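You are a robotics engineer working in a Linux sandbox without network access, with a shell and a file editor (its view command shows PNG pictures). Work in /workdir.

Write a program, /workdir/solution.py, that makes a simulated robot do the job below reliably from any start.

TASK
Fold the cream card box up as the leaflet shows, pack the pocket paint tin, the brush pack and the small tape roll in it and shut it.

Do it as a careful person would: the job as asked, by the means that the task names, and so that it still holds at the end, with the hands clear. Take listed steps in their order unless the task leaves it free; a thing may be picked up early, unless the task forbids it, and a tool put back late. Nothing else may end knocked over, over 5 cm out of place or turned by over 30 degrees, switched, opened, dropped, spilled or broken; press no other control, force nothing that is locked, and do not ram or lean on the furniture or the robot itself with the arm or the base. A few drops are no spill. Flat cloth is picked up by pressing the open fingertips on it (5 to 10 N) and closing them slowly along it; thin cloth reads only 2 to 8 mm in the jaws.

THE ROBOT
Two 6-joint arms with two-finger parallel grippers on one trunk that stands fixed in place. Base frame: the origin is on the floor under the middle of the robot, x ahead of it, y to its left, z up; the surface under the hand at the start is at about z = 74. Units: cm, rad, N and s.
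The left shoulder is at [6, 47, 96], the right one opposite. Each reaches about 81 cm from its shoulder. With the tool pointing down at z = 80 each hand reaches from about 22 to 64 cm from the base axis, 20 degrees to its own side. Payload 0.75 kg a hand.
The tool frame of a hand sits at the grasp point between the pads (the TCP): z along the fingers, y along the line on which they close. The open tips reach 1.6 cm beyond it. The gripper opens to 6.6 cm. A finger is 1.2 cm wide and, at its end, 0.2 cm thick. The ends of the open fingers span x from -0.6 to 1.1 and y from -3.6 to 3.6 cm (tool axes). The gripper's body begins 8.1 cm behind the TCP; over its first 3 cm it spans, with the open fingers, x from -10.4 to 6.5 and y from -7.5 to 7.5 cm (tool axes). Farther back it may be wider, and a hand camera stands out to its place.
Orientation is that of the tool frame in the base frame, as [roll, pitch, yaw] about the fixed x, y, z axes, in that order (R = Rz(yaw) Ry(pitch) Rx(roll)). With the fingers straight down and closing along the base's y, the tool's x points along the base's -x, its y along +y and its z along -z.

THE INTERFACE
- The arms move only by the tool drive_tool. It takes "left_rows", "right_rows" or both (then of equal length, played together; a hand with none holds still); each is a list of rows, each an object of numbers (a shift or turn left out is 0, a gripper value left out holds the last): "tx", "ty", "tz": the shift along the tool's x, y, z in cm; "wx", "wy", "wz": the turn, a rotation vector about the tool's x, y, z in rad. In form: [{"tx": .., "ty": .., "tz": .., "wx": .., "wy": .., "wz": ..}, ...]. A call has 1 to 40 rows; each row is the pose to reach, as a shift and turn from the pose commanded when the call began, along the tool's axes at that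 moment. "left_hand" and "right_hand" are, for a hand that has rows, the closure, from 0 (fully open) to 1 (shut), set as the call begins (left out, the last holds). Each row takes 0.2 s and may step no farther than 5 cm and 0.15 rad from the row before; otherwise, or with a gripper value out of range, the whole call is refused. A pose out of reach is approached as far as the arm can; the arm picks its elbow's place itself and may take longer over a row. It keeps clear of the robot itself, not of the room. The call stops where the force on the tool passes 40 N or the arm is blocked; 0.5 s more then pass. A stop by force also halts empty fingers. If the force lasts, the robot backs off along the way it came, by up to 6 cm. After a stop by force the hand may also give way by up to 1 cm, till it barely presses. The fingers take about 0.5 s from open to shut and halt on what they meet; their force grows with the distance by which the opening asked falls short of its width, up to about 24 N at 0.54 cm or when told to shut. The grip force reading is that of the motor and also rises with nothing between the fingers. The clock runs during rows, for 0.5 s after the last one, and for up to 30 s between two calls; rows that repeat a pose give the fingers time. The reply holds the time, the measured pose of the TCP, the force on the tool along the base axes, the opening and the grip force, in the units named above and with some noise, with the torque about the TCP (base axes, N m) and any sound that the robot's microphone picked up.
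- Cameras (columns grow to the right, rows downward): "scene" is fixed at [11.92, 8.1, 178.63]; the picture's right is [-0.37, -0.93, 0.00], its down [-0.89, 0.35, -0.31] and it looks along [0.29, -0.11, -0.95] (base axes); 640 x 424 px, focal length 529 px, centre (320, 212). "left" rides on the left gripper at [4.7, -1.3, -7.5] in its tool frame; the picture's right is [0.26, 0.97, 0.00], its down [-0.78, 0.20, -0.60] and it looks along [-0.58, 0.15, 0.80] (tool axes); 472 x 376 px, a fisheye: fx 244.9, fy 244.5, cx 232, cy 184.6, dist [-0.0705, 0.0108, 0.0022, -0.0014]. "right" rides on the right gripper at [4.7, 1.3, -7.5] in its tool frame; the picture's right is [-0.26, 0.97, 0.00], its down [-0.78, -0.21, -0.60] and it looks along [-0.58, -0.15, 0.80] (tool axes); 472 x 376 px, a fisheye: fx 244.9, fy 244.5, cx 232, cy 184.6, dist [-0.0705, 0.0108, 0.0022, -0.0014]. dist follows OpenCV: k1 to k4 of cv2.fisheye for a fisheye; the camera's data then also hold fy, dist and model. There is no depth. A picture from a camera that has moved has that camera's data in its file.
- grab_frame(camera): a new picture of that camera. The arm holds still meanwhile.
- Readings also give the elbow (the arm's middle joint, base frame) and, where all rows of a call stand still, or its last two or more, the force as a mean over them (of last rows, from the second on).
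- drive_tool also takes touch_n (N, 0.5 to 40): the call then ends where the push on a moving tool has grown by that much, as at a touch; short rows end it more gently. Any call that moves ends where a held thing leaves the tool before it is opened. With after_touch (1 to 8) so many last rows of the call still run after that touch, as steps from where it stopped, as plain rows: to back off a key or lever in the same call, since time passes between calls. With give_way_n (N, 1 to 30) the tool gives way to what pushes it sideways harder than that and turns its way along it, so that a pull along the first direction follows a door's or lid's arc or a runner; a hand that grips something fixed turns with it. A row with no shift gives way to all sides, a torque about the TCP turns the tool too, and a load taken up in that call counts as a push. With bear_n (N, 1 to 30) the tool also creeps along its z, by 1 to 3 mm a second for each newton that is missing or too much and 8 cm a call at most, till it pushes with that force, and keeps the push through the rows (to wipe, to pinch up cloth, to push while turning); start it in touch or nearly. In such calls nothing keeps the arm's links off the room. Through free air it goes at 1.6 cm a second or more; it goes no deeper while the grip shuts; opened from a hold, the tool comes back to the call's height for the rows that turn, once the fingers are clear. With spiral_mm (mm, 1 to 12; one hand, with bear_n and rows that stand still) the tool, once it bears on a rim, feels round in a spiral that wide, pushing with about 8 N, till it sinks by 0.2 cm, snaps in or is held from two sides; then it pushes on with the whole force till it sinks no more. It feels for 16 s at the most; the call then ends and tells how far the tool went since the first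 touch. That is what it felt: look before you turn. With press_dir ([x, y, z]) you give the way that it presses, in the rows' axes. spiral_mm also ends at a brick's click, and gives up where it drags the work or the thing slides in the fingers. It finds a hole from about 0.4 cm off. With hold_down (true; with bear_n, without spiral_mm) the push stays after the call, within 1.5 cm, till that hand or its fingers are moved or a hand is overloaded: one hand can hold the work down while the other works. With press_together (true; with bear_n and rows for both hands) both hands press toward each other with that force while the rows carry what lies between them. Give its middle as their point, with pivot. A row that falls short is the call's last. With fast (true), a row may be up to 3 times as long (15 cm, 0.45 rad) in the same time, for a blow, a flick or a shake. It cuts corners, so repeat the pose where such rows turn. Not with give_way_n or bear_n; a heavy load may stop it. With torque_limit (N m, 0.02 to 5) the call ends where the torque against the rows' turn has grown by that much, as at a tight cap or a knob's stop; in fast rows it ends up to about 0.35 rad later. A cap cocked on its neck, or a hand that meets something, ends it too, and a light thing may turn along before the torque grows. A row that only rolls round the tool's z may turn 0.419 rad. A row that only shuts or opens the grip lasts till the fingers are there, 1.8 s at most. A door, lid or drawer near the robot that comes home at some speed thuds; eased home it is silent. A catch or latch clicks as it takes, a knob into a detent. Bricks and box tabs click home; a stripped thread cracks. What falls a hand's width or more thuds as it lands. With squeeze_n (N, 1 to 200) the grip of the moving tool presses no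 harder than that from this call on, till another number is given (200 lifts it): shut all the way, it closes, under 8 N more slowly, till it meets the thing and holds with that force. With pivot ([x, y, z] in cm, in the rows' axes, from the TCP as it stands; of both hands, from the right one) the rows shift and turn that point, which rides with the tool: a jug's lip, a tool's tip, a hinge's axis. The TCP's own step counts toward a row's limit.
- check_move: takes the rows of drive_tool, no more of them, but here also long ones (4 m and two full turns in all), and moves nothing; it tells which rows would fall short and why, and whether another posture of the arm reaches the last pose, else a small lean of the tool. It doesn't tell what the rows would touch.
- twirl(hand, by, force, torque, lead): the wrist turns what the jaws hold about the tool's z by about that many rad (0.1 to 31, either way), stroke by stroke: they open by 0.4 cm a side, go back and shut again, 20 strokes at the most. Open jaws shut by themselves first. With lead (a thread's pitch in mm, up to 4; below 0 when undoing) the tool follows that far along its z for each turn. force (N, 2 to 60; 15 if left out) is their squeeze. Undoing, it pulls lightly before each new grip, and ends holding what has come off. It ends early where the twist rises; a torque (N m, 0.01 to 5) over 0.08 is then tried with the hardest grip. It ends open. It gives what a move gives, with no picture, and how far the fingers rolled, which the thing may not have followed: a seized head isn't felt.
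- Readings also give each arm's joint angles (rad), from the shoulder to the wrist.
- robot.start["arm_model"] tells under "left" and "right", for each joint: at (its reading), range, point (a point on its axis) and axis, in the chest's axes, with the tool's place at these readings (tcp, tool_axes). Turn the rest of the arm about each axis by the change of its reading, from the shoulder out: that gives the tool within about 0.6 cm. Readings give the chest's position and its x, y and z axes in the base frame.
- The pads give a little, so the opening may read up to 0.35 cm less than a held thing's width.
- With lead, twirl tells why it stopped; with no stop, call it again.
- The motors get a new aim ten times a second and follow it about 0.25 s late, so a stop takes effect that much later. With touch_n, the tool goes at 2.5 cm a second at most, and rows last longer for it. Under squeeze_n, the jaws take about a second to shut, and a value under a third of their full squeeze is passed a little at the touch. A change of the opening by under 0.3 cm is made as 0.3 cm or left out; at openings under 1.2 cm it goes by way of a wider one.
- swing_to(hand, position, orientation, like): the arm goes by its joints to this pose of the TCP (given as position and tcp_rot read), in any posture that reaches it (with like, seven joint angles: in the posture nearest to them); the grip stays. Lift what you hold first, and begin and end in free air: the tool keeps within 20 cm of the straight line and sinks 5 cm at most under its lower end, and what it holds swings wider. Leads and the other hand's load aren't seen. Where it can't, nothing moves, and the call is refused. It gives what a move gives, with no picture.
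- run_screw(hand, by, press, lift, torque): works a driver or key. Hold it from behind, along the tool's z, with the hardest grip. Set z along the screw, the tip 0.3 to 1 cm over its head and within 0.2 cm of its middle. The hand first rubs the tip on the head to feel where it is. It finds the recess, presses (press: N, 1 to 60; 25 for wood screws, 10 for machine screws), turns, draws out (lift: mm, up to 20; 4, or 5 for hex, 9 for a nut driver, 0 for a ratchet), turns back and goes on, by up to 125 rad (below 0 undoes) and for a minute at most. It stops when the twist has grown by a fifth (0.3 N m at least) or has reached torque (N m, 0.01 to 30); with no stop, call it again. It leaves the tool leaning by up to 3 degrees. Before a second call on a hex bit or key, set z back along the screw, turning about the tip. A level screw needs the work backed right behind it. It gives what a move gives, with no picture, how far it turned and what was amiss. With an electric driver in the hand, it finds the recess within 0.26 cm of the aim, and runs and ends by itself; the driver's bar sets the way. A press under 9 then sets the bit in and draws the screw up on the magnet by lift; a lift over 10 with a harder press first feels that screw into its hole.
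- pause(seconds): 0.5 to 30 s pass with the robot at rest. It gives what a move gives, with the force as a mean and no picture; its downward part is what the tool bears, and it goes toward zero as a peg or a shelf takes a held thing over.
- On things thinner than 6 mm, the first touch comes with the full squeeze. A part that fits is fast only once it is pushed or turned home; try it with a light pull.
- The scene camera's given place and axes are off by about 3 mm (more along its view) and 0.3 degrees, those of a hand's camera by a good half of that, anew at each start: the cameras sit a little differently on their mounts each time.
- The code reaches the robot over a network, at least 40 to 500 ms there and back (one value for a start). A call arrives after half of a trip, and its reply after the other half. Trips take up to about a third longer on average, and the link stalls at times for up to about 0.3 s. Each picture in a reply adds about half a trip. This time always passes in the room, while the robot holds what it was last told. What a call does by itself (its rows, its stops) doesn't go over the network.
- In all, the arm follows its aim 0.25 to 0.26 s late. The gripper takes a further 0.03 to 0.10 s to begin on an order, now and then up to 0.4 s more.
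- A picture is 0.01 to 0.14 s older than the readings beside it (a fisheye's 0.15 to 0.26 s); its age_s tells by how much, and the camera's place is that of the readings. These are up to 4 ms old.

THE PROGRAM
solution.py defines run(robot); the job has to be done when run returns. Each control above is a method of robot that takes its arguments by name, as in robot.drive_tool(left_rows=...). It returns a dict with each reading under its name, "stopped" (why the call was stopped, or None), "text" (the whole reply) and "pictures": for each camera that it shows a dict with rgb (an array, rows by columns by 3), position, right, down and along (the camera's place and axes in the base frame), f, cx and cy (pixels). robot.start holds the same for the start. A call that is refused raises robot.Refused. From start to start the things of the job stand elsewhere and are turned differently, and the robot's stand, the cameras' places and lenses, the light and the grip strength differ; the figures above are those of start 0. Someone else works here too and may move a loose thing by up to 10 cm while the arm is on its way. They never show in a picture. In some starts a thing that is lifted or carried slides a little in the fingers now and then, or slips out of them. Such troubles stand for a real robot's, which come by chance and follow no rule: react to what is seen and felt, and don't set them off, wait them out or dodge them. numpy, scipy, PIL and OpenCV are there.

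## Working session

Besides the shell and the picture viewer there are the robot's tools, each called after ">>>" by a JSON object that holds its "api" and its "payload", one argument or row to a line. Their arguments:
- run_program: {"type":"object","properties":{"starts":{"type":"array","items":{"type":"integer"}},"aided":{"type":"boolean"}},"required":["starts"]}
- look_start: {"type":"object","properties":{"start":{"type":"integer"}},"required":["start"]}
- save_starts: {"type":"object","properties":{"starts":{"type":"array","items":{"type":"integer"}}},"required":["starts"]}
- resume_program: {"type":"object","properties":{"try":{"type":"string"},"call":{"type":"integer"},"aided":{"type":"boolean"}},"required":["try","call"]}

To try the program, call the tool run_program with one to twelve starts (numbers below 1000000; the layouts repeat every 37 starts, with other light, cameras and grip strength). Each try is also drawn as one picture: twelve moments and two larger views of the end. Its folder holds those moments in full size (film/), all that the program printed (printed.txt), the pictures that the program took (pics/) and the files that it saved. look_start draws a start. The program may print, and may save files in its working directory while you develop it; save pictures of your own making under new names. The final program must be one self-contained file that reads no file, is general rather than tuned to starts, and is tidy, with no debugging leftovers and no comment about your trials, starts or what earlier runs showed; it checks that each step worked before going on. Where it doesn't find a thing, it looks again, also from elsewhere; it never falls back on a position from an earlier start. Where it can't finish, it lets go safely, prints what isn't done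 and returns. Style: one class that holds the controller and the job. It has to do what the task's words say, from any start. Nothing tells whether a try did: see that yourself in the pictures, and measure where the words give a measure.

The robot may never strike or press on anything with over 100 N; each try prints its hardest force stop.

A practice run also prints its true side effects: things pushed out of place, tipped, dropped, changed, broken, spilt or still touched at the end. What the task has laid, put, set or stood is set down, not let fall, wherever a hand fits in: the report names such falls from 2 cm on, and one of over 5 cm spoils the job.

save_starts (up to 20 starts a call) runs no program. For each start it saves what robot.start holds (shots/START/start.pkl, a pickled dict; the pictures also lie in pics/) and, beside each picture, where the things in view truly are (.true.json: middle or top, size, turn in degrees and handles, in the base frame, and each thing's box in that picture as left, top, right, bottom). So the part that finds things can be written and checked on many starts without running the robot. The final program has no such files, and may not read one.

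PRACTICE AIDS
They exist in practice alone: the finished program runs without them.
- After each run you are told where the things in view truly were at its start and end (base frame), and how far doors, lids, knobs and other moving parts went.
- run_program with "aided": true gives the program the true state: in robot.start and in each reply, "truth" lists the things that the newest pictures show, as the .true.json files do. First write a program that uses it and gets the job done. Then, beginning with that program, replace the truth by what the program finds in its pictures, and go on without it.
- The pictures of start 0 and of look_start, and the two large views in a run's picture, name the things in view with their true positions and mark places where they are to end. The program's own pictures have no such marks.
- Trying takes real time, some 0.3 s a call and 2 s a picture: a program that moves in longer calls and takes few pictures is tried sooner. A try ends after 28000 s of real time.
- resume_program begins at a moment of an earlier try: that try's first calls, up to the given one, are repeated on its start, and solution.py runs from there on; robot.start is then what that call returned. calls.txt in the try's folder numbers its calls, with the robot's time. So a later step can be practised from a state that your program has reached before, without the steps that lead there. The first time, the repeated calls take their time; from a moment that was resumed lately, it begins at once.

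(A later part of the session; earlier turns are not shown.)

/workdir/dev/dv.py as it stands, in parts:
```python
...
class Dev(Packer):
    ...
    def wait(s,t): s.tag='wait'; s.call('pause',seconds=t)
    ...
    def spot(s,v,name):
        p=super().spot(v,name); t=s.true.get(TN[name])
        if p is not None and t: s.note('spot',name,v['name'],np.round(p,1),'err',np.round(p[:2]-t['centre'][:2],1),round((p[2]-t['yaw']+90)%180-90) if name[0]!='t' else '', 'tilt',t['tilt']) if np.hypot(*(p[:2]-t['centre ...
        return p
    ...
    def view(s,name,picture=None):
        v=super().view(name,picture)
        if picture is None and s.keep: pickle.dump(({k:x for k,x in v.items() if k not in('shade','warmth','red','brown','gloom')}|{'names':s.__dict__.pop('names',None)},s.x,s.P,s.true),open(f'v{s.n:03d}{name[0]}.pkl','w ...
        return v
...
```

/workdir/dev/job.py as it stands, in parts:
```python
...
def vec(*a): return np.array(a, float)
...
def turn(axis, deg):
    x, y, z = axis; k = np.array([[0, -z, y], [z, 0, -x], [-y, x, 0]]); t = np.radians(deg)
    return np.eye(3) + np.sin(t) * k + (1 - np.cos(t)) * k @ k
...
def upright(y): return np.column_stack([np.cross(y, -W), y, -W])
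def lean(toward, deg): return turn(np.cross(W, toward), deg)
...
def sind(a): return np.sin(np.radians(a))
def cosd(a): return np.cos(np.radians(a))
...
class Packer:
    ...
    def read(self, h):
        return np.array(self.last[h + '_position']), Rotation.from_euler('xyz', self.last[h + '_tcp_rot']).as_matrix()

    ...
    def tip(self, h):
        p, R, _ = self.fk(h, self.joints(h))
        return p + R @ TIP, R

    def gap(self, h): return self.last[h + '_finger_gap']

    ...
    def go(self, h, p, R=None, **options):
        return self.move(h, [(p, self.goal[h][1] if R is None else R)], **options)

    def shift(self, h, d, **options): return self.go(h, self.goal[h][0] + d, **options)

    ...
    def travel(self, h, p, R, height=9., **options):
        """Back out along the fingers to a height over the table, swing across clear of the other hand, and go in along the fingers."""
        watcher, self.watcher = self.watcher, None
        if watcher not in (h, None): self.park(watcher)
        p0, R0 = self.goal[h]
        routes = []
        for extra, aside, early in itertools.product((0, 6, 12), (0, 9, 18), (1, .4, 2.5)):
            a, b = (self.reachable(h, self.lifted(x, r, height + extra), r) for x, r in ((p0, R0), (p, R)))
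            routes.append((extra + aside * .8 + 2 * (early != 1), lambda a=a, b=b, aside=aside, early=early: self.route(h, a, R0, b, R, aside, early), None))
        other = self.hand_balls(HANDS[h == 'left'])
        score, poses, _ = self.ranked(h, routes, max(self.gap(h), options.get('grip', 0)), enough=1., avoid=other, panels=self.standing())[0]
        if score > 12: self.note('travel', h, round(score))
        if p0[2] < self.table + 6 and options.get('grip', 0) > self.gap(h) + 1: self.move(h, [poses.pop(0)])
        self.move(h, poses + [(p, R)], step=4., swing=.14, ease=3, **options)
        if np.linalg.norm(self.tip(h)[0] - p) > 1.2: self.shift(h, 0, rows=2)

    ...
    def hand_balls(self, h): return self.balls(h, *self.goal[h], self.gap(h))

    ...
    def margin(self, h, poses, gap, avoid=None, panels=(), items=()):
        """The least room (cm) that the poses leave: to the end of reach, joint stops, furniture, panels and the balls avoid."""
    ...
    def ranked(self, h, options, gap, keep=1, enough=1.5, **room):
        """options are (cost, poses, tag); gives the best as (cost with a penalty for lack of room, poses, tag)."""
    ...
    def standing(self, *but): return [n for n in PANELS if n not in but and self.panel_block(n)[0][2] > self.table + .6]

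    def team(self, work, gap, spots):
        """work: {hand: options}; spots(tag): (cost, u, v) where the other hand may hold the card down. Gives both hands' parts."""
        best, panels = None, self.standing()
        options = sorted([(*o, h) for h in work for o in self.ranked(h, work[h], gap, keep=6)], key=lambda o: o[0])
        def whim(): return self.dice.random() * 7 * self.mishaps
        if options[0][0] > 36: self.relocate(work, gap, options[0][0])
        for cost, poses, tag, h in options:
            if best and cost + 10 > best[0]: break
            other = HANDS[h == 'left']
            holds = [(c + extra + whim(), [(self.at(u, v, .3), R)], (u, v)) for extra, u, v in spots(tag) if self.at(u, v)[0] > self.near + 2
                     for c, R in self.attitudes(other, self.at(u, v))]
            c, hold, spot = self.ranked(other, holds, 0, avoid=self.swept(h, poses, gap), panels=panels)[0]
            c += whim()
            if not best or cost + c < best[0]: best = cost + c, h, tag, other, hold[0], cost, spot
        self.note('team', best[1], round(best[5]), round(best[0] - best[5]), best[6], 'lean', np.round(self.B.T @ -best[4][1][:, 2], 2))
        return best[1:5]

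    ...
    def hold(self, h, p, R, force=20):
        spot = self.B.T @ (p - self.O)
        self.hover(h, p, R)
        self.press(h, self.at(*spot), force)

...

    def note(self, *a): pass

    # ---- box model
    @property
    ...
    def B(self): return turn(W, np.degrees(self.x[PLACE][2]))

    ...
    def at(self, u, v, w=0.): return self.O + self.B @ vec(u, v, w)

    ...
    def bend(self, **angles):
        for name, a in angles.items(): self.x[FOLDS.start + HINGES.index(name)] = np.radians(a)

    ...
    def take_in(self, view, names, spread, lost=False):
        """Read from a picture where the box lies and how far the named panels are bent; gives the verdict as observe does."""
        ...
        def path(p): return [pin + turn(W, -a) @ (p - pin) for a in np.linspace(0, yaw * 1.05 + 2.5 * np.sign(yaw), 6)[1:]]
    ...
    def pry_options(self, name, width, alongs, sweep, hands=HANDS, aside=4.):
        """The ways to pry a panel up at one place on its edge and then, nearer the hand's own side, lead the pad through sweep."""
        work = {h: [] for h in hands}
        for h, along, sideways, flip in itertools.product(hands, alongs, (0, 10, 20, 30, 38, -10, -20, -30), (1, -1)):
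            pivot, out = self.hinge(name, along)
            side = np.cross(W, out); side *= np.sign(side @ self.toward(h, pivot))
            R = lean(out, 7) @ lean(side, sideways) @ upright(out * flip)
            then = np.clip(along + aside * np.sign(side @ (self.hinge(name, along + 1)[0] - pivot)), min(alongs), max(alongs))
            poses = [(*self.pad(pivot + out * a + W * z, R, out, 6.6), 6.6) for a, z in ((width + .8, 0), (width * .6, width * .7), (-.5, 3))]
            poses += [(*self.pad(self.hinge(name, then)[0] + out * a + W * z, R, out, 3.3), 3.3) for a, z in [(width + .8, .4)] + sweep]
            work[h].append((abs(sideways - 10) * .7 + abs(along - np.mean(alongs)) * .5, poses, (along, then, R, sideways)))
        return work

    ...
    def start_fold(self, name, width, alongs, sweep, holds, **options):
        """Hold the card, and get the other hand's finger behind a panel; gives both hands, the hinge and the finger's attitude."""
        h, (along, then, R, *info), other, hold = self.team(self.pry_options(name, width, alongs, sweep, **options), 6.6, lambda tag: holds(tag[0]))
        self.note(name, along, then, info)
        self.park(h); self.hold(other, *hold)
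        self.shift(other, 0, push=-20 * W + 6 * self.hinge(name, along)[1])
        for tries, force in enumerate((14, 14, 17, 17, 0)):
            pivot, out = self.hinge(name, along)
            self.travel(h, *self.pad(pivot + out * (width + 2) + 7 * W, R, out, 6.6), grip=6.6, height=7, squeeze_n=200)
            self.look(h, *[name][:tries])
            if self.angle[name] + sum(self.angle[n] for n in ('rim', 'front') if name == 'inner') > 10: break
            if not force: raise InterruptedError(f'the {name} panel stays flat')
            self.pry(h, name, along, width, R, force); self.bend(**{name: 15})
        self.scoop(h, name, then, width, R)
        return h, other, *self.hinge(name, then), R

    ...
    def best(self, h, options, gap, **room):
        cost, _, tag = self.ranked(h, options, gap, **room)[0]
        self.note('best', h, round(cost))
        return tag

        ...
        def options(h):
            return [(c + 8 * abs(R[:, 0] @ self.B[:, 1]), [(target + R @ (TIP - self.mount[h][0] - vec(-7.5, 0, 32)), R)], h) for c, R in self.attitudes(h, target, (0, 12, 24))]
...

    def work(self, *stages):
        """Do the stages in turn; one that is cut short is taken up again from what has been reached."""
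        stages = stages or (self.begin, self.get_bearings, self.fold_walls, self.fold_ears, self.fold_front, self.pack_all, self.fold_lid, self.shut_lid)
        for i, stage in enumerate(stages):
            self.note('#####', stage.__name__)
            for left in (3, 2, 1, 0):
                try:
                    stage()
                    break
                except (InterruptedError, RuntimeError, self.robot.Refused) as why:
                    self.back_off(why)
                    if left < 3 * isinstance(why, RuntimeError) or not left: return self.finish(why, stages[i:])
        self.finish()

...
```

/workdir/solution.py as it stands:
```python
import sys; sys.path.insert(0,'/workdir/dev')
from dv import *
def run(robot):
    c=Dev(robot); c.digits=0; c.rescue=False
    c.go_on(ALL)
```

```bash
cd /workdir/dev; cat > build.py <<'EOF'
"""dev parts -> the single file"""
import re,sys,ast
s=''.join(open(f'/workdir/dev/p{i}.py').read() for i in range(1,7))
def sub(a,b):
    global s
    assert s.count(a)==1,(s.count(a),a)
    s=s.replace(a,b)
sub("        if score > 12: self.note('travel', h, round(score))\n","")
sub("score, poses, _ = self.ranked(h, routes, max(self.gap(h), options.get('grip', 0)), enough=1., avoid=other, panels=self.standing())[0]",
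    "poses = self.ranked(h, routes, max(self.gap(h), options.get('grip', 0)), enough=1., avoid=other, panels=self.standing())[0][1]")
sub("\n    def note(self, *a): pass\n","\n")
s=re.sub(r"(?m)^ *self\.note\(.*\n","",s)
sub("h, tag, other, hold[0], cost, spot","h, tag, other, hold[0]")
sub("c, hold, spot = self.ranked","c, hold, _ = self.ranked")
sub("[(self.at(u, v, .3), R)], (u, v)) for extra","[(self.at(u, v, .3), R)], None) for extra")
sub("return best[1:5]","return best[1:]")
sub("(along, then, R, *info)","(along, then, R)")
sub("(along, then, R, sideways)","(along, then, R)")
sub("""        cost, _, tag = self.ranked(h, options, gap, **room)[0]
        return tag
""","        return self.ranked(h, options, gap, **room)[0][2]\n")
sub("def work(self, *stages):","def work(self):")
sub("stages = stages or (self.begin, self.get_bearings, self.fold_walls, self.fold_ears, self.fold_front, self.pack_all, self.fold_lid, self.shut_lid)",
    "stages = self.begin, self.get_bearings, self.fold_walls, self.fold_ears, self.fold_front, self.pack_all, self.fold_lid, self.shut_lid")
s=s.rstrip('\n')+"\n\n\ndef run(robot):\n    Packer(robot).work()\n"
assert 'note' not in s
ast.parse(s)
open(sys.argv[1] if len(sys.argv)>1 else '/workdir/solution.py','w').write(s)
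print(len(s.split('\n')),'lines')
EOF
cp /workdir/solution.py /workdir/dev/driver.py; python3 build.py; python3 -m pyflakes /workdir/solution.py 2>&1 | head; cd /workdir; python3 -c "import solution"; ls runs | tail -3
```

```text
1568 lines
python3.13: No module named pyflakes
066_start43
066_start49
066_start9
```

>>> {"api": "run_program", "payload": {
  "starts": [40,38]
}}

```text
start 40: the program ran to its end; ended at 2435 s after 1110 calls; force stops 0; side effects: none; picture: runs/067_start40/film.png
truly, at the start (base frame, cm): cream card box middle [38.8, 17.7, 74.1], turned 36.0 degrees; pocket paint tin middle [64.3, -14.1, 74.8], turned -2.0 degrees; cream card box inside top [38.7, 17.8, 74.3], turned 36.0 degrees; brush pack middle [34.0, -5.6, 74.8], turned -11.0 degrees; small tape roll middle [34.2, -15.3, 74.9], turned 36.0 degrees; cream card box front wall middle [45.0, 9.0, 74.1], turned to -0.0 degrees (shut 90.0, open 0.0); cream card box left side middle [29.7, 11.2, 74.1], turned to 0.0 degrees (shut 90.0, open 0.0); cream card box back wall middle [32.6, 26.3, 74.1], turned to -0.0 degrees (shut 90.0, open 0.0); cream card box right side middle [47.8, 24.2, 74.1], turned to 0.0 degrees (shut 90.0, open 0.0); cream card box wall top middle [46.6, 6.8, 74.1], turned to -0.0 degrees (shut 90.0, open 0.0); cream card box left front ear middle [36.0, 2.5, 74.1], turned to -0.0 degrees (shut 90.0, open 0.0); cream card box left back ear middle [23.6, 19.8, 74.1], turned to 0.0 degrees (shut 90.0, open 0.0); cream card box inner wall middle [48.2, 4.5, 74.1], turned to -0.0 degrees (shut 90.0, open 0.0); cream card box right front ear middle [54.1, 15.4, 74.1], turned to -0.0 degrees (shut 90.0, open 0.0); cream card box right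 back ear middle [41.7, 32.7, 74.1], turned to 0.0 degrees (shut 90.0, open 0.0); cream card box lid middle [26.7, 34.5, 74.1], turned to -0.0 degrees (shut 90.0, open 0.0)
truly, at the end (base frame, cm): cream card box inside top [38.0, -7.5, 74.3], turned -1.0 degrees; cream card box wall top middle [37.9, -15.5, 79.0], turned to 94.0 degrees (shut 90.0, open 0.0); cream card box front wall middle [37.8, -15.8, 76.6], turned to 89.5 degrees (shut 90.0, open 0.0); cream card box inner wall middle [37.9, -15.1, 76.6], turned to 85.2 degrees (shut 90.0, open 0.0); cream card box left side middle [29.4, -7.5, 76.6], turned to 91.5 degrees (shut 90.0, open 0.0); cream card box left lid wing middle [30.1, -7.0, 76.8], turned to 97.5 degrees (shut 90.0, open 0.0); cream card box lid middle [38.0, -6.9, 78.7], turned to 94.7 degrees (shut 90.0, open 0.0); cream card box back wall middle [38.2, 0.6, 76.6], turned to 87.6 degrees (shut 90.0, open 0.0); cream card box right side middle [46.6, -7.8, 76.6], turned to 91.5 degrees (shut 90.0, open 0.0); ochre paint pot middle [43.7, 58.8, 75.2], turned 90.0 degrees; box leaflet middle [70.4, 12.0, 87.3], turned -90.0 degrees; round mixing cup middle [51.7, 60.0, 74.9], turned 90.0 degrees
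truly, parts that move: cream card box front wall turns from 90 (shut) to 0 (open) degrees: -0 at the start, -0 to 90.5 on the way, 89.5 at the end; cream card box left side turns from 90 (shut) to 0 (open) degrees: 0 at the start, 0 to 159.4 on the way, 91.5 at the end; cream card box back wall turns from 90 (shut) to 0 (open) degrees: -0 at the start, -1.3 to 90.6 on the way, 87.6 at the end; cream card box right side turns from 90 (shut) to 0 (open) degrees: 0 at the start, 0 to 158.8 on the way, 91.5 at the end; cream card box wall top turns from 90 (shut) to 0 (open) degrees: -0 at the start, -0.1 to 97.9 on the way, 94 at the end; cream card box left front ear turns from 90 (shut) to 0 (open) degrees: -0 at the start, -73.8 to 146.2 on the way, 89.6 at the end; cream card box left back ear turns from 90 (shut) to 0 (open) degrees: 0 at the start, -73.7 to 162.8 on the way, 89.5 at the end; cream card box inner wall turns from 90 (shut) to 0 (open) degrees: -0 at the start, -0 to 111.2 on the way, 85.2 at the end
The box is folded, packed and shut.

start 38: the program ran to its end; ended at 2011 s after 911 calls; force stops 0; side effects: none; picture: runs/067_start38/film.png
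truly, at the start (base frame, cm): cream card box middle [36.8, 12.5, 74.1], turned 7.0 degrees; pocket paint tin middle [35.1, -20.9, 74.8], turned -109.0 degrees; cream card box inside top [36.8, 12.7, 74.3], turned 7.0 degrees; brush pack middle [48.5, -20.4, 74.8], turned 43.0 degrees; small tape roll middle [49.7, -9.9, 74.9], turned 159.0 degrees; cream card box left side middle [25.8, 11.1, 74.1], turned to 0.0 degrees (shut 90.0, open 0.0); cream card box left front ear middle [27.2, 0.5, 74.1], turned to -0.0 degrees (shut 90.0, open 0.0); cream card box left back ear middle [24.5, 21.6, 74.1], turned to 0.0 degrees (shut 90.0, open 0.0); cream card box front wall middle [38.2, 2.0, 74.1], turned to -0.0 degrees (shut 90.0, open 0.0); cream card box wall top middle [38.5, -0.8, 74.1], turned to -0.0 degrees (shut 90.0, open 0.0); cream card box back wall middle [35.5, 23.1, 74.1], turned to -0.0 degrees (shut 90.0, open 0.0); cream card box inner wall middle [38.8, -3.5, 74.1], turned to 0.0 degrees (shut 90.0, open 0.0); cream card box right side middle [47.8, 13.9, 74.1], turned to 0.0 degrees (shut 90.0, open 0.0); cream card box left lid wing middle [24.2, 32.1, 74.1], turned to 0.0 degrees (shut 90.0, open 0.0); cream card box right front ear middle [49.2, 3.2, 74.1], turned to -0.0 degrees (shut 90.0, open 0.0); cream card box right back ear middle [46.5, 24.4, 74.1], turned to 0.0 degrees (shut 90.0, open 0.0)
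truly, at the end (base frame, cm): cream card box inside top [38.5, -8.2, 74.3], turned -1.0 degrees; cream card box wall top middle [38.3, -16.2, 79.0], turned to 92.4 degrees (shut 90.0, open 0.0); cream card box front wall middle [38.3, -16.6, 76.6], turned to 89.4 degrees (shut 90.0, open 0.0); cream card box inner wall middle [38.3, -15.9, 76.6], turned to 86.7 degrees (shut 90.0, open 0.0); cream card box left side middle [29.9, -8.2, 76.6], turned to 91.4 degrees (shut 90.0, open 0.0); cream card box left lid wing middle [30.5, -7.7, 76.8], turned to 96.2 degrees (shut 90.0, open 0.0); cream card box lid middle [38.5, -7.7, 78.7], turned to 94.8 degrees (shut 90.0, open 0.0); cream card box back wall middle [38.7, -0.1, 76.6], turned to 87.6 degrees (shut 90.0, open 0.0); cream card box right side middle [47.1, -8.6, 76.6], turned to 91.5 degrees (shut 90.0, open 0.0); violet paint pot middle [37.1, 53.8, 75.2], turned 90.0 degrees; ochre paint pot middle [43.7, 53.8, 75.2], turned 90.0 degrees; box leaflet middle [68.6, 16.3, 87.3], turned -91.0 degrees; round mixing cup middle [51.7, 55.0, 74.9], turned 90.0 degrees; turquoise paint pot middle [43.7, 60.2, 75.2], turned 90.0 degrees
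truly, parts that move: cream card box left side turns from 90 (shut) to 0 (open) degrees: 0 at the start, 0 to 156.5 on the way, 91.4 at the end; cream card box left front ear turns from 90 (shut) to 0 (open) degrees: -0 at the start, -64 to 147.7 on the way, 89.6 at the end; cream card box left back ear turns from 90 (shut) to 0 (open) degrees: 0 at the start, -63.9 to 160 on the way, 89.5 at the end; cream card box front wall turns from 90 (shut) to 0 (open) degrees: -0 at the start, -0 to 91.9 on the way, 89.4 at the end; cream card box wall top turns from 90 (shut) to 0 (open) degrees: -0 at the start, -1.7 to 95.1 on the way, 92.4 at the end; cream card box back wall turns from 90 (shut) to 0 (open) degrees: -0 at the start, -1.2 to 90.6 on the way, 87.6 at the end; cream card box inner wall turns from 90 (shut) to 0 (open) degrees: 0 at the start, -0.2 to 140.6 on the way, 86.7 at the end; cream card box right side turns from 90 (shut) to 0 (open) degrees: 0 at the start, 0 to 158.2 on the way, 91.5 at the end
The box is folded, packed and shut.
```

```bash
cd /workdir; wc -l solution.py; ls runs | tail -4; cat runs/067_start40/printed.txt runs/067_start38/printed.txt; cp solution.py dev/solution_067.py
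```

```text
1567 solution.py
066_start49
066_start9
067_start38
067_start40
The box is folded, packed and shut.
The box is folded, packed and shut.
```

View /workdir/runs/067_start40/film.png

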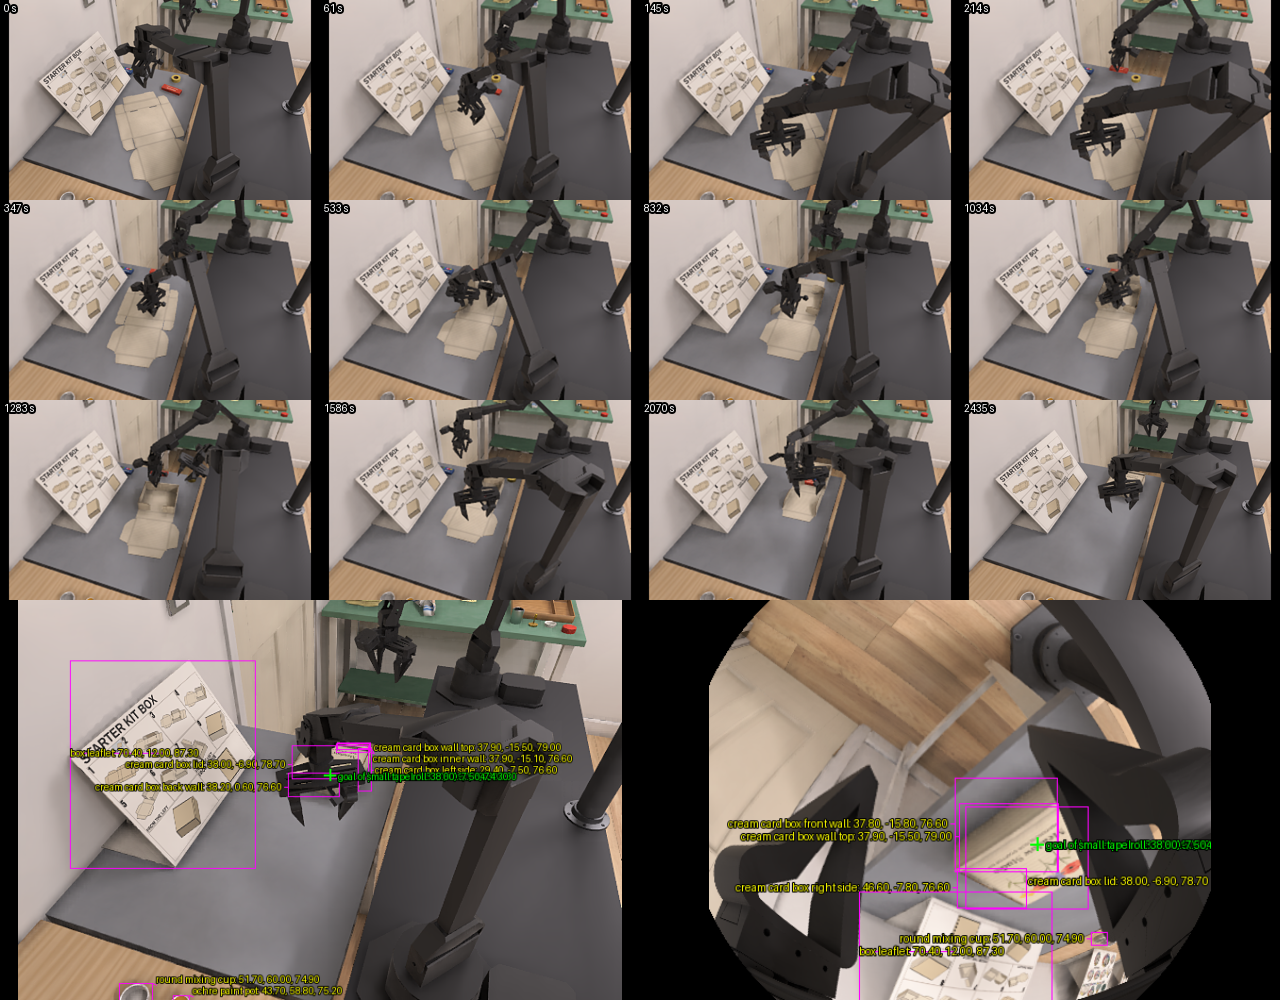

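```bash
cd /workdir/dev; cat t44.sh; cat t45.py; cat g.sh
```

```text
# lock_tabs segments, condensed
for s in "$@"; do echo "-- $s"; sed 's/\.0\b//g; s/ B=[^ ]*//' ../runs/${RUN:-061}_start$s/log.txt | grep -v '^ *trim\|^ *see' | awk '/pinch/{on=1} /SURVEY|BACK OFF/{on=0} on' | sed 's/stopped in row/STOP/; s/the force on the tool passed its limit at//; s/ e[-0-9.,]* F[-0-9]*,[-0-9]*,/ F/; s/ \(nf\|ff\|nb\|fb\|N\|F\|bk\|fr\)=[-0-9]*//g; s/ | */ /; s/^#[0-9]* //; s/(the read.*//; s/hand out of.*/OOR/' | grep -v '^wait *$\|^pic' | sed 's/^wait/w/; s/^\([lr]\) [-0-9.]*,/\1/' | tr '\n' ';' | sed 's/ ;/;/g; s/;    pinch/\npinch/g'; echo; done
import pickle,sys,re,numpy as np
sys.path.insert(0,'.')
from dv import *
run=sys.argv[1]
for st in sys.argv[2:]:
    d=f'../runs/{run}_start{st}'; L=open(d+'/log.txt').read().split('\n'); on=0; print('--',st); out=[]; prev=None
    for l in L:
        if 'pinch' in l: on=1; out=[]; prev=None
        elif on and ('SURVEY' in l or 'BACK OFF' in l): on=0; print(' | '.join(out)); print()
        elif on and l.startswith('#'):
            n=int(l[1:].split()[0]); t=pickle.load(open(f'{d}/st/{n}.pkl','rb'))['true']; f,r,i=(t[k]['now'] for k in('front','rim','inner'))
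            v=-8.15-4.91*cosd(f)-.7*cosd(f+r)-4.94*cosd(f+r+i); w=4.91*sind(f)+.7*sind(f+r)+4.94*sind(f+r+i)
            m=re.search(r' ([lr]) .* F[-\d]+,[-\d]+,([-\d]+) g([\d.]+)',l); tag=f'{m[1]}{m[2]}g{m[3]}' if m else 'w'
            if r>60 and (prev is None or abs(v-prev[0])>.035 or abs(w-prev[1])>.012 or 'click' in l): out.append(f"{tag} {f:.1f},{r:.0f} v{v:.2f} w{w:.2f}"+' CLICK'*('click' in l)); prev=v,w
g () 
{ 
    sed 's/\.0\b//g' ../runs/${RUN:-061}_start$1/log.txt | awk -v a=$2 -v b=$3 '/^#[0-9]/{n=substr($1,2)+0} n>=a&&n<=b' | grep -v '^ *trim\|^ *see' | sed 's/ B=[^ ]*//; s/wait | *$/w/' | grep -v '^#[0-9]* w$' | cut -c1-${4:-120}
}
```

```bash
cd /workdir/dev; for s in 3 9 11 14 15 17 18 19 43 49; do echo -n "$s: "; grep -c '== rolling' ../runs/066_start$s/log.txt | tr '\n' ' '; grep -c 'BACK OFF' ../runs/066_start$s/log.txt; grep 'BACK OFF' ../runs/066_start$s/log.txt | cut -c1-150; done
```

```text
3: 6 9
    BACK OFF the brush pack is not in the fingers
    BACK OFF the box has been brought into reach
    BACK OFF stopped in row 4 (left hand): the arm was blocked (hand on the other arm); the commanded pose is now the measured one
    BACK OFF stopped in row 8 (left hand): the force on the tool passed its limit at 40 N (the readings are from after the stop) (hand on the other ar
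    BACK OFF stopped in row 2 (left hand): the force on the tool passed its limit at 40 N (the readings are from after the stop); the commanded pose i
    BACK OFF the box is not where it was
    BACK OFF the box is not where it was
    BACK OFF the box is not where it was
    BACK OFF the box is not where it was
9: 1 5
    BACK OFF the box has been brought into reach
    BACK OFF the box is not where it was
    BACK OFF stopped in row 6 (left hand): the force on the tool passed its limit at 41 N (the readings are from after the stop); the commanded pose i
    BACK OFF the box is not where it was
    BACK OFF the box is not where it was
11: 1 0
14: 2 0
15: 2 4
    BACK OFF stopped in row 3 (right hand): the force on the tool passed its limit at 40 N (the readings are from after the stop); the commanded pose 
    BACK OFF the box has been brought into reach
    BACK OFF the box is not where it was
    BACK OFF the box is not where it was
17: 2 2
    BACK OFF the far wing panel stays flat
    BACK OFF the box is not where it was
18: 2 0
19: 1 3
    BACK OFF the arm falls short
    BACK OFF the box has been brought into reach
    BACK OFF the arm falls short
43: 1 3
    BACK OFF stopped in row 3 (right hand): the force on the tool passed its limit at 40 N (the readings are from after the stop); the commanded pose 
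    BACK OFF the box has been brought into reach
    BACK OFF the brush pack is not in the fingers
49: 1 1
    BACK OFF the box is not where it was
```

```bash
cd /workdir/dev; grep -n 'other arm\|== roll\|ridge\|team' ../runs/066_start3/log.txt | cut -c1-170 | tail -32; python3 t45.py 066 3 14 15 | cut -c1-900
```

```text
593:    team left 0 37 (-4, 0) lean [-0.34 -0.22  0.91]
627:    team left 0 16 (-4, -4) lean [-0.18 -0.11  0.98]
687:    team right 0 16 (0, 5.5) lean [-0.03  0.21  0.98]
754:    team right 2 2 (4, 4) lean [0. 0. 1.]
782:    team left 0 7 (-4, -4) lean [0. 0. 1.]
810:    == rolling the front wall in
811:    team right 18 14 (0, 5.5) lean [0. 0. 1.]
812:    ridge -3 5.5 [-0.3  -0.5  -0.81] [ 0.14  0.   -0.99]
898:    == rolling the front wall in
899:    team right 18 14 (0, 5.5) lean [0. 0. 1.]
900:    ridge -3 5.5 [-0.3  -0.5  -0.81] [ 0.14 -0.   -0.99]
993:    == rolling the front wall in
994:    team right 10 20 (0, 5.5) lean [0. 0. 1.]
995:    ridge 0 -7 [ 0.64  0.   -0.77] [ 0.  0. -1.]
1032:#793  l -0.6,7.2,4.2 e-0.6,1.6,-4.8 F3,-2,-0 g0.0 | B=38.1,7.7,2.4/9/3 stopped in row 4 (left hand): the arm was blocked (hand on the other arm); the commanded pose 
1033:    BACK OFF stopped in row 4 (left hand): the arm was blocked (hand on the other arm); the commanded pose is now the measured one
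1039:    BACK OFF stopped in row 8 (left hand): the force on the tool passed its limit at 40 N (the readings are from after the stop) (hand on the other arm); the command
1083:    == rolling the front wall in
1084:    team right 11 21 (0, 5.5) lean [0. 0. 1.]
1085:    ridge 0 -7 [ 0.64  0.   -0.77] [ 0.  0. -1.]
1161:    == rolling the front wall in
1162:    team right 18 14 (0, 5.5) lean [0. 0. 1.]
1163:    ridge -3 5.5 [-0.3  -0.5  -0.81] [ 0.14 -0.   -0.99]
1230:    == rolling the front wall in
1231:    team right 8 22 (0, 5.5) lean [0. 0. 1.]
1232:    ridge 1.5 -5.5 [ 0.64  0.   -0.77] [ 0.  0. -1.]
1500:    team right 6 24 (np.float64(5.0), 22.3) lean [0.16 0.53 0.83]
1612:    team left 2 31 (np.float64(-3.0), 20) lean [-0.19 -0.36  0.91]
1700:    team left 2 35 (2, 19) lean [ 0.17 -0.37  0.91]
1718:    team left 4 39 (2, 19) lean [ 0.18 -0.37  0.91]
1773:    team left 2 35 (2, 19) lean [ 0.16 -0.38  0.91]
1811:    team left 2 38 (4, 19) lean [-0.04 -0.56  0.83]
-- 3
l23g0.0 90.5,60 v-7.50 w0.31 | r31g0.8 90.4,61 v-7.50 w0.30 | w 89.9,71 v-7.50 w0.20 | r-5g2.4 89.8,70 v-7.37 w0.22 | w 89.7,70 v-7.33 w0.21 | r29g0.0 89.7,71 v-7.29 w0.21

l16g0.0 90.5,60 v-7.50 w0.31 | r25g0.8 90.4,62 v-7.49 w0.29 | w 90.0,70 v-7.50 w0.21 | r-5g2.4 89.7,71 v-7.39 w0.20 | w 89.6,72 v-7.38 w0.19



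l16g0.0 90.5,60 v-7.50 w0.31 | r15g0.8 90.4,66 v-7.50 w0.26 | w 90.1,68 v-7.50 w0.23 | r-6g2.5 90.0,77 v-6.36 w0.25 | r-3g0.0 89.9,78 v-6.33 w0.25 | w 89.9,80 v-6.26 w0.25 | w 89.8,82 v-6.19 w0.25 | r19g0.0 89.6,83 v-6.15 w0.25 | r29g0.0 89.0,86 v-6.07 w0.25 | w 88.7,88 v-6.02 w0.25 | w 88.7,91 v-5.92 w0.25

l18g0.0 90.1,68 v-7.50 w0.23 | r0g0.8 90.1,70 v-7.50 w0.21 | r-6g2.5 90.3,80 v-7.38 w0.09 CLICK | l-4g0.0 89.5,80 v-7.38 w0.10

-- 14
w 90.5,60 v-7.50 w0.31 | r30g0.8 90.4,63 v-7.50 w0.29 | w 89.9,71 v-7.51 w0.20 | r-5g2.4 89.8,70 v-7.36 w0.22 | r19g0.0 89.8,70 v-7.31 w0.22 | r36g0.0 89.7,70 v-7.28 w0.22

l19g0.0 90.5,60 v-7.49 w0.31 | r14g0.8 90.4,62 v-7.50 w0.29 | w 90.0,74 v-7.50 w0.17 | r6g0.8 90.3,76 v-7.50 w0.13 | r-5g2.4 90.5,88 v-7.49 w-0.01 CLICK | r-6g2.4 90.5,92 v-7.49 w-0.06 | r0g0.0 90.5,93 v-7.49 w-0.08 | l-4g0.0 89.4,92 v-7.38 w-0.05

-- 15
w 90.5,60 v-7.50 w0.31 | w 90.1,68 v-7.50 w0.24 | r-6g2.4 87.9,77 v-5.62 w0.59 | r-6g2.4 87.8,78 v-5.49 w0.64 | r-3g0.0 87.8,78 v-5.42 w0.67 | r3g0.0 87.7,78 v-5.39 w0.70 | r12g0.0 87.7,78 v-5.34 w0.72 | w 87.6,79 v-5.30 w0.74 | r20g0.0 87.6,79 v-5.25 w0.76 | w 87.5,79 v-5.18 w0.81 | w 87.4,80 v-5.05 w0.89 | r23g0.0 88.6,93 v-5.86 w0.26 | w 88.7,94 v-5.82 w0.25 | r30g0.0 88.7,96 v-5.75 w0.26 | w 88.7,97 v-5.71 w0.26 | r-6g0.0 88.7,97 v-5.63 w0.29

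l20g0.0 90.1,70 v-7.50 w0.21 | w 90.0,71 v-7.50 w0.20 | r23g0.8 90.0,76 v-7.50 w0.14 | w 90.3,88 v-7.50 w-0.01 CLICK | r6g0.8 90.3,89 v-7.51 w-0.02 | r4g0.0 90.5,90 v-7.49 w-0.03 | r15g0.0 90.6,94 v-7.49 w-0.08 | l-4g0.0 89.4,92 v-7.38 w-0.05
```

```bash
cd /workdir/dev; RUN=066; . ./g.sh; sed -n 993,1045p ../runs/066_start3/log.txt | cut -c1-190 | grep -v '^ *trim\|^ *see' | sed 's/\.0\b//g'
```

```text
    == rolling the front wall in
    team right 10 20 (0, 5.5) lean [0. 0. 1.]
    ridge 0 -7 [ 0.64  0.   -0.77] [ 0.  0. -1.]
#762  r -12,-23.1,17.2 e-0,0.4,0.2 F8,7,0 g6.6 | 
#763  l 0.1,5.5,7.7 e0.1,0,-0.1 F-2,3,2 g4 | 
#764 wait | 
#765  pic left | 
    vis look [ 0.1  0.1 -0.1] nf=88-6 
#766  l 0.2,5.4,7.7 e-0,-0,-0.1 F2,-3,-4 g0 | 
#767  l 0,5.3,2.6 e0,-0.2,0.3 F2,-2,4 g0 | 
#768  l 0.1,5.2,1.3 e0.1,-0.3,0.2 F1,-2,3 g0 | 
#769  l -0,5.4,0.4 e-0,-0.1,0.1 F-4,6,9 g0 | B=38.1,6.5,0/8/0
#770  l -0,5.4,0.4 e-0,-0.1,0.1 F5,-6,31 g0 | B=38.1,6.4,0/8/0
#771  r -0.2,-9.7,13.6 e-0.2,0.3,0.1 F-2,-3,1 g6.6 | 
#772 wait | 
#773  pic right | 
    vis look [0.2 0.2 0.2] nf=88-6 
#774  r 0.1,-8.2,4.4 e0.1,0,0 F-8,-7,4 g6.6 | B=38.1,6.5,0/8/0
#775  r -0,-5.3,5.7 e-0,0.1,0.1 F-10,-11,2 g6.6 | nf=90 fr=88 ff=90
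#776  r -0,-5.6,5.5 e0,0.3,0.1 F11,7,-3 g5.4 | fr=90 B=38.1,6.6,0/8/0
#777  r 0.1,-6.1,5.3 e0.1,0.3,0.2 F12,8,-3 g4.4 | fr=89 B=38.2,6.6,0/8/0
#778  r 0,-6.5,5.1 e0,0.3,0.3 F12,7,-4 g3.4 | fr=90
#779  r -0,-6.9,3.9 e-0,-0.2,0 F-11,-10,8 g3.7 | nf=89 fr=77 rim=37 in=88 ff=89
#780  r -0,-6.9,3.8 e-0,-0.1,0.5 F-11,-8,11 g3.4 | fr=80 rim=28 in=100
#781  r -0.2,-7.3,2.4 e-0.2,-0.3,-0.4 F-4,-3,-1 g3 | nf=90 fr=88 rim=48 in=107 ff=90 stopped in row 6 (right hand): the held thing left the tool; the commanded pose is now the me
#782  l 0,5.6,0.4 e0,0,0.1 F-4,6,25 g0 | in=106
#783  r 0.3,-6.8,3.1 e0.3,0.2,0.3 F10,12,-2 g3 | fr=85 in=93
#784  r 0.3,-7.2,3 e0.3,0.1,0.5 F-11,-8,2 g2.4 | fr=87 rim=47 in=105
#785  r 0.3,-7.5,2.8 e0.3,0.1,0.5 F-13,-11,4 g1.9 | fr=89 rim=54 in=113
#786  r 0.4,-7.3,2.2 e0.4,0.4,0.9 F3,2,4 g1.9 | in=111
#787  r 0.4,-7.5,2.1 e0.4,0.3,0.8 F-7,-7,2 g0.8 | fr=90 rim=59 in=120 B=38.2,6.7,0/8/0
    pinch 0.79
#788  l 0,5.6,0.4 e0,0,0.1 F-3,7,19 g0 | B=38.2,6.6,0/8/0
#789  r 0.5,-7.5,2.2 e0,0,0 F-16,-16,-3 g0.8 | B=38.2,6.6,0.1/8/0
#790 wait | rim=60 B=38.3,6.6,0.1/8/0
#791  r 0.6,-7.5,2.1 e0.6,0.3,0.8 F16,12,-2 g0.8 | B=38.3,6.6,0/9/0
#792  l 0.1,5.3,1.1 e0.1,-0.2,-0.2 F3,-3,-8 g0 | bk=-1 B=38.2,6.8,0.2/8/0
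#793  l -0.6,7.2,4.2 e-0.6,1.6,-4.8 F3,-2,-0 g0 | B=38.1,7.7,2.4/9/3 stopped in row 4 (left hand): the arm was blocked (hand on the other arm); the commanded pose is now the measured one
    BACK OFF stopped in row 4 (left hand): the arm was blocked (hand on the other arm); the commanded pose is now the measured one
#794  r 0.6,-6.1,4.9 e0.1,0.3,0.5 F8,7,-4 g6.6 | nf=89 bk=-0 fr=55 rim=38 in=81 ff=89 B=38.1,8,0.1/9/0
#795  r 0.4,-6.4,11.7 e-0,0.2,0.3 F-1,-0,-5 g6.6 | nf=88 fr=52
#796  l -0.4,6.9,4.7 e0.2,-0.3,0.2 F0,-1,-4 g0 | 
#797  l -0.4,6.7,11.8 e0.1,-0.2,0.3 F-1,1,-6 g0 | 
#798 SURVEY l 0.2,8,17 e-0.4,-21.1,-7.3 F-4,6,-0 g0 |  stopped in row 8 (left hand): the force on the tool passed its limit at 40 N (the readings are from after the stop) (hand on the 
    BACK OFF stopped in row 8 (left hand): the force on the tool passed its limit at 40 N (the readings are from after the stop) (hand on the other arm); the commanded pose is now the measur
#799  r 1.2,-5.8,16.1 e0.2,0.2,0.9 F7,7,-2 g6.6 | 
#800  r 0.8,-6.1,23 e0.1,0.2,0.9 F-14,-16,-6 g6.6 | 
#801 SURVEY l 0.9,29.1,24.2 e0.2,0,-0.2 F5,-4,3 g0 | flap=1
#802  l -4.1,28.2,19.6 e0.2,-0.2,-0.4 F0,0,2 g0 | 
#803 wait | 
    gauge left [-0.03 -0.04 -0.46  0.08 -0.36  0.03]
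```

```bash
cd /workdir/dev; sed -n 810,897p ../runs/066_start3/log.txt | cut -c1-150 | grep -v '^ *trim\|^ *see' | sed 's/\.0\b//g' | awk '/pinch/{on=1} on' | head -50
```

```text
    pinch 1.26
#634  l -0.2,5.3,0.4 e0.1,0.2,0.1 F-4,8,20 g0 | rim=49 in=126 B=37.7,5.8,0/7/0
#635  r -2.5,-8,2.2 e0,-0.1,0.1 F-4,-3,-8 g0.8 | rim=55 in=124 B=37.8,5.8,0.1/7/0
#636 wait | bk=1 rim=58 in=122 B=37.9,5.8,0.2/8/1
#637  r -2.4,-8.1,2.1 e0.6,-0.3,0.8 F-3,-8,13 g0.8 | bk=0 in=121 B=37.9,5.8,0/8/0
#638  l -0.1,4.8,1.5 e0.2,-0.4,0.2 F-1,0,-6 g0 | B=37.9,5.9,0.1/7/0
#639  l -0,5,9.2 e0.3,-0.2,0.2 F-1,-0,-5 g0 | B=37.9,6,0.1/7/0
#640  l 7.7,-4.4,11.2 e0.2,-0.1,0.3 F-8,7,0 g4 | rim=59 B=37.9,6.1,0.1/7/0
#641 wait | 
#642  pic left | 
#643  l 5.6,-7.9,8.4 e0.1,-0.1,0.2 F-9,9,3 g0 | fr=90
#644  l 5.6,-7.8,6.5 e0.1,0,0 F-3,4,2 g0 | 
#645  l 5.6,-7.9,5.8 e0.1,-0.1,0.6 F2,1,18 g0 | bk=-1 rim=60 in=120
#646 wait | B=37.9,6.1,0.2/7/1
#647  l 5.6,-7.9,5.8 e0.1,-0.1,0.6 F-4,7,23 g0 | in=119
#648 wait | 
#649  l 5.6,-8,5.8 e0.1,-0.2,0.6 F7,-6,30 g0 | B=38,6.1,0.2/7/1
#650 wait | 
#651  r -2.3,-7.8,2.1 e0.7,-0.1,0.8 F5,1,31 g0.8 | bk=-0 rim=61 in=118 B=38,6.1,0.1/7/0
#652 wait | rim=71 in=110
#653  r -2.4,-8,2.2 e-0.1,-0.1,0.2 F-6,-9,-12 g0.8 | rim=70 B=37.8,5.9,0.2/8/1
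#654  r -2.2,-7.7,3.2 e0.1,0.2,0.2 F-0,-0,-5 g2.4 | in=109 B=37.9,5.9,0.1/8/0
#655  r -2.2,-7.8,7.1 e0.1,0,0.1 F-0,-1,-6 g2.4 | 
#656  r -2.4,-7.5,7.3 e-0,0.3,0.3 F-9,-9,0 g0 | 
#657  r -2.2,-7.5,7 e0.2,0.3,0.5 F2,2,4 g0 | 
#658  r -2.4,-7.9,5.4 e-0.1,0.2,0.2 F-1,-0,15 g0 | in=108 B=37.9,5.9,0/8/0
#659 wait | 
#660  r -2.4,-7.9,5.4 e-0,0.2,0.2 F-6,-5,16 g0 | 
#661 wait | B=37.9,5.9,0.1/8/0
#662 wait | 
#663  r -2.4,-7.9,5.4 e-0,0.2,0.2 F2,4,28 g0 | B=37.9,5.9,0/8/0
#664 wait | in=107 B=37.9,5.9,0.1/8/0
#665  r -2.4,-7.9,5.4 e-0,0.1,0.2 F-1,0,29 g0 | rim=71
#666 wait | 
#667 wait | 
#668  r -2.2,-8.1,7.2 e0.1,-0,0 F-1,-2,-6 g0 | rim=70
#669  l 5.7,-5.9,8.4 e0.2,-0.1,0.2 F10,-11,-4 g0 | nf=89 fr=52 rim=40 in=81 ff=89 B=37.9,6,0.1/8/0
#670  r -2.2,-8,11.3 e0.1,0.1,0.1 F-1,-2,-5 g0 | 
#671 SURVEY l 0.4,29.3,24.4 e-0,-0.1,0 F5,-5,1 g0 | 
#672  l -4.3,28.4,19.9 e0.1,-0.1,-0.1 F1,-0,3 g0 | 
#673 wait | 
    gauge left [-0.15  0.07 -0.25 -0.27 -0.45 -0.02]
#674  l -3.5,33.7,17.2 e0.3,-0,0.2 F7,-3,1 g0 | 
#675  l -3.6,33.6,17.1 e0.2,-0.1,0.1 F-1,-0,3 g6.6 | 
#676  r -6.8,-32.1,24.9 e-0,0.2,0.2 F8,4,1 g0 | 
#677  r -11.8,-30.9,20.1 e-0,0.2,0.1 F1,-0,4 g0 | 
#678 wait | 
    gauge right [-0.03  0.01 -0.05  0.61 -0.01 -0.41]
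#679  r -6.2,-10,23.6 e-0.2,0.1,-0 F-7,-9,-4 g6.6 | 
#680 wait | 
```

```bash
cd /workdir/dev; cat > x1.py <<'EOF'
from dv import *
class X(Dev):
    def call(s,name,**a):
        r=super().call(name,**a); t=s.true; f,m,i=(t[k]['now'] for k in('front','rim','inner'))
        v=-8.15-4.91*cosd(f)-.7*cosd(f+m)-4.94*cosd(f+m+i); w=4.91*sind(f)+.7*sind(f+m)+4.94*sind(f+m+i)
        b=t['cream card box']; B=turn(W,b['yaw']); O=vec(*b['centre'][:2],74); L=B.T@(s.tip('left')[0]-O)
        line=f"{s.lab} {f:.1f},{m:.0f} v{v:.2f} w{w:.2f} L{L[1]:.1f},{L[2]:.2f} F{np.linalg.norm(r['left_force']):.0f}/{np.linalg.norm(r['right_force']):.0f} g{s.gap('right'):.1f}"+' CLICK'*('click' in r['text'])
        key=(round(m),round(v,1),round(L[2],1),s.lab)
        if key!=s.key or 'CLICK' in line: print(line)
        s.key=key
        return r
    lab='';key=None
    def pressn(self,hand, spot, force):
        for _ in range(4):
            missing = force - np.linalg.norm(self.last[hand + '_force']) if self.push[hand].any() else 8
            if missing < 2 or self.tip(hand)[0][2] < spot[2] - .9: break
            self.go(hand, spot, push=(self.push[hand][2] - min(missing, 10) * .7) * W, step=.4, rows=4); self.wait(1)
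    def over(self,hand, spot):
        out=-self.B[:,1]
        self.go(hand, spot + 1.3 * W, step=.6)
        return spot + out * ((spot - self.tip(hand)[0]) @ out) * .7
EOF
cat > /workdir/solution.py <<'EOF'
import sys; sys.path.insert(0,'/workdir/dev')
from x1 import *
def run(robot):
    c=X(robot,[('066_start3',638)]); c.digits=0; c.rescue=False
    h,o='right','left'; along,out=c.B[:,0],-c.B[:,1]; u=5.5
    S=min((lean(along,20)@lean(-out,30)@upright(along*f) for f in(1,-1)),key=lambda S:-c.margin(o,[(c.at(u,-7.5,5.3),S)],0,avoid=c.hand_balls(h)))
    c.bend(front=90, rim=58, inner=122)
    c.travel(o, c.at(u, -7.8, 5.2) - 7 * S[:, 2], S, grip=4); c.wait(.5)
    c.take_in(c.view(o), (), (.35, .35, .02))
    c.go(o, c.at(u,-7.8,8.2), grip=0, rows=3)
    for v in (-7.5,-7.2,-6.9):
        c.lab=str(v)
        c.pressn(o,c.over(o,c.at(u,v,5.2)),29); c.wait(4)
        if 'click' in c.heard: break
    c.lab='draw'
    c.shift(h, 0, push=-20 * W, rows=4); c.wait(8)
EOF
grep -n "heard" ../runs/066_start3/log.txt | head -3
```

```text
1290:#993  r 0.2,-7.8,2.6 e-0.1,-0.1,-0.2 F1,-0,-6 g2.5 | rim=80.0 in=99.0 heard: click, click
```

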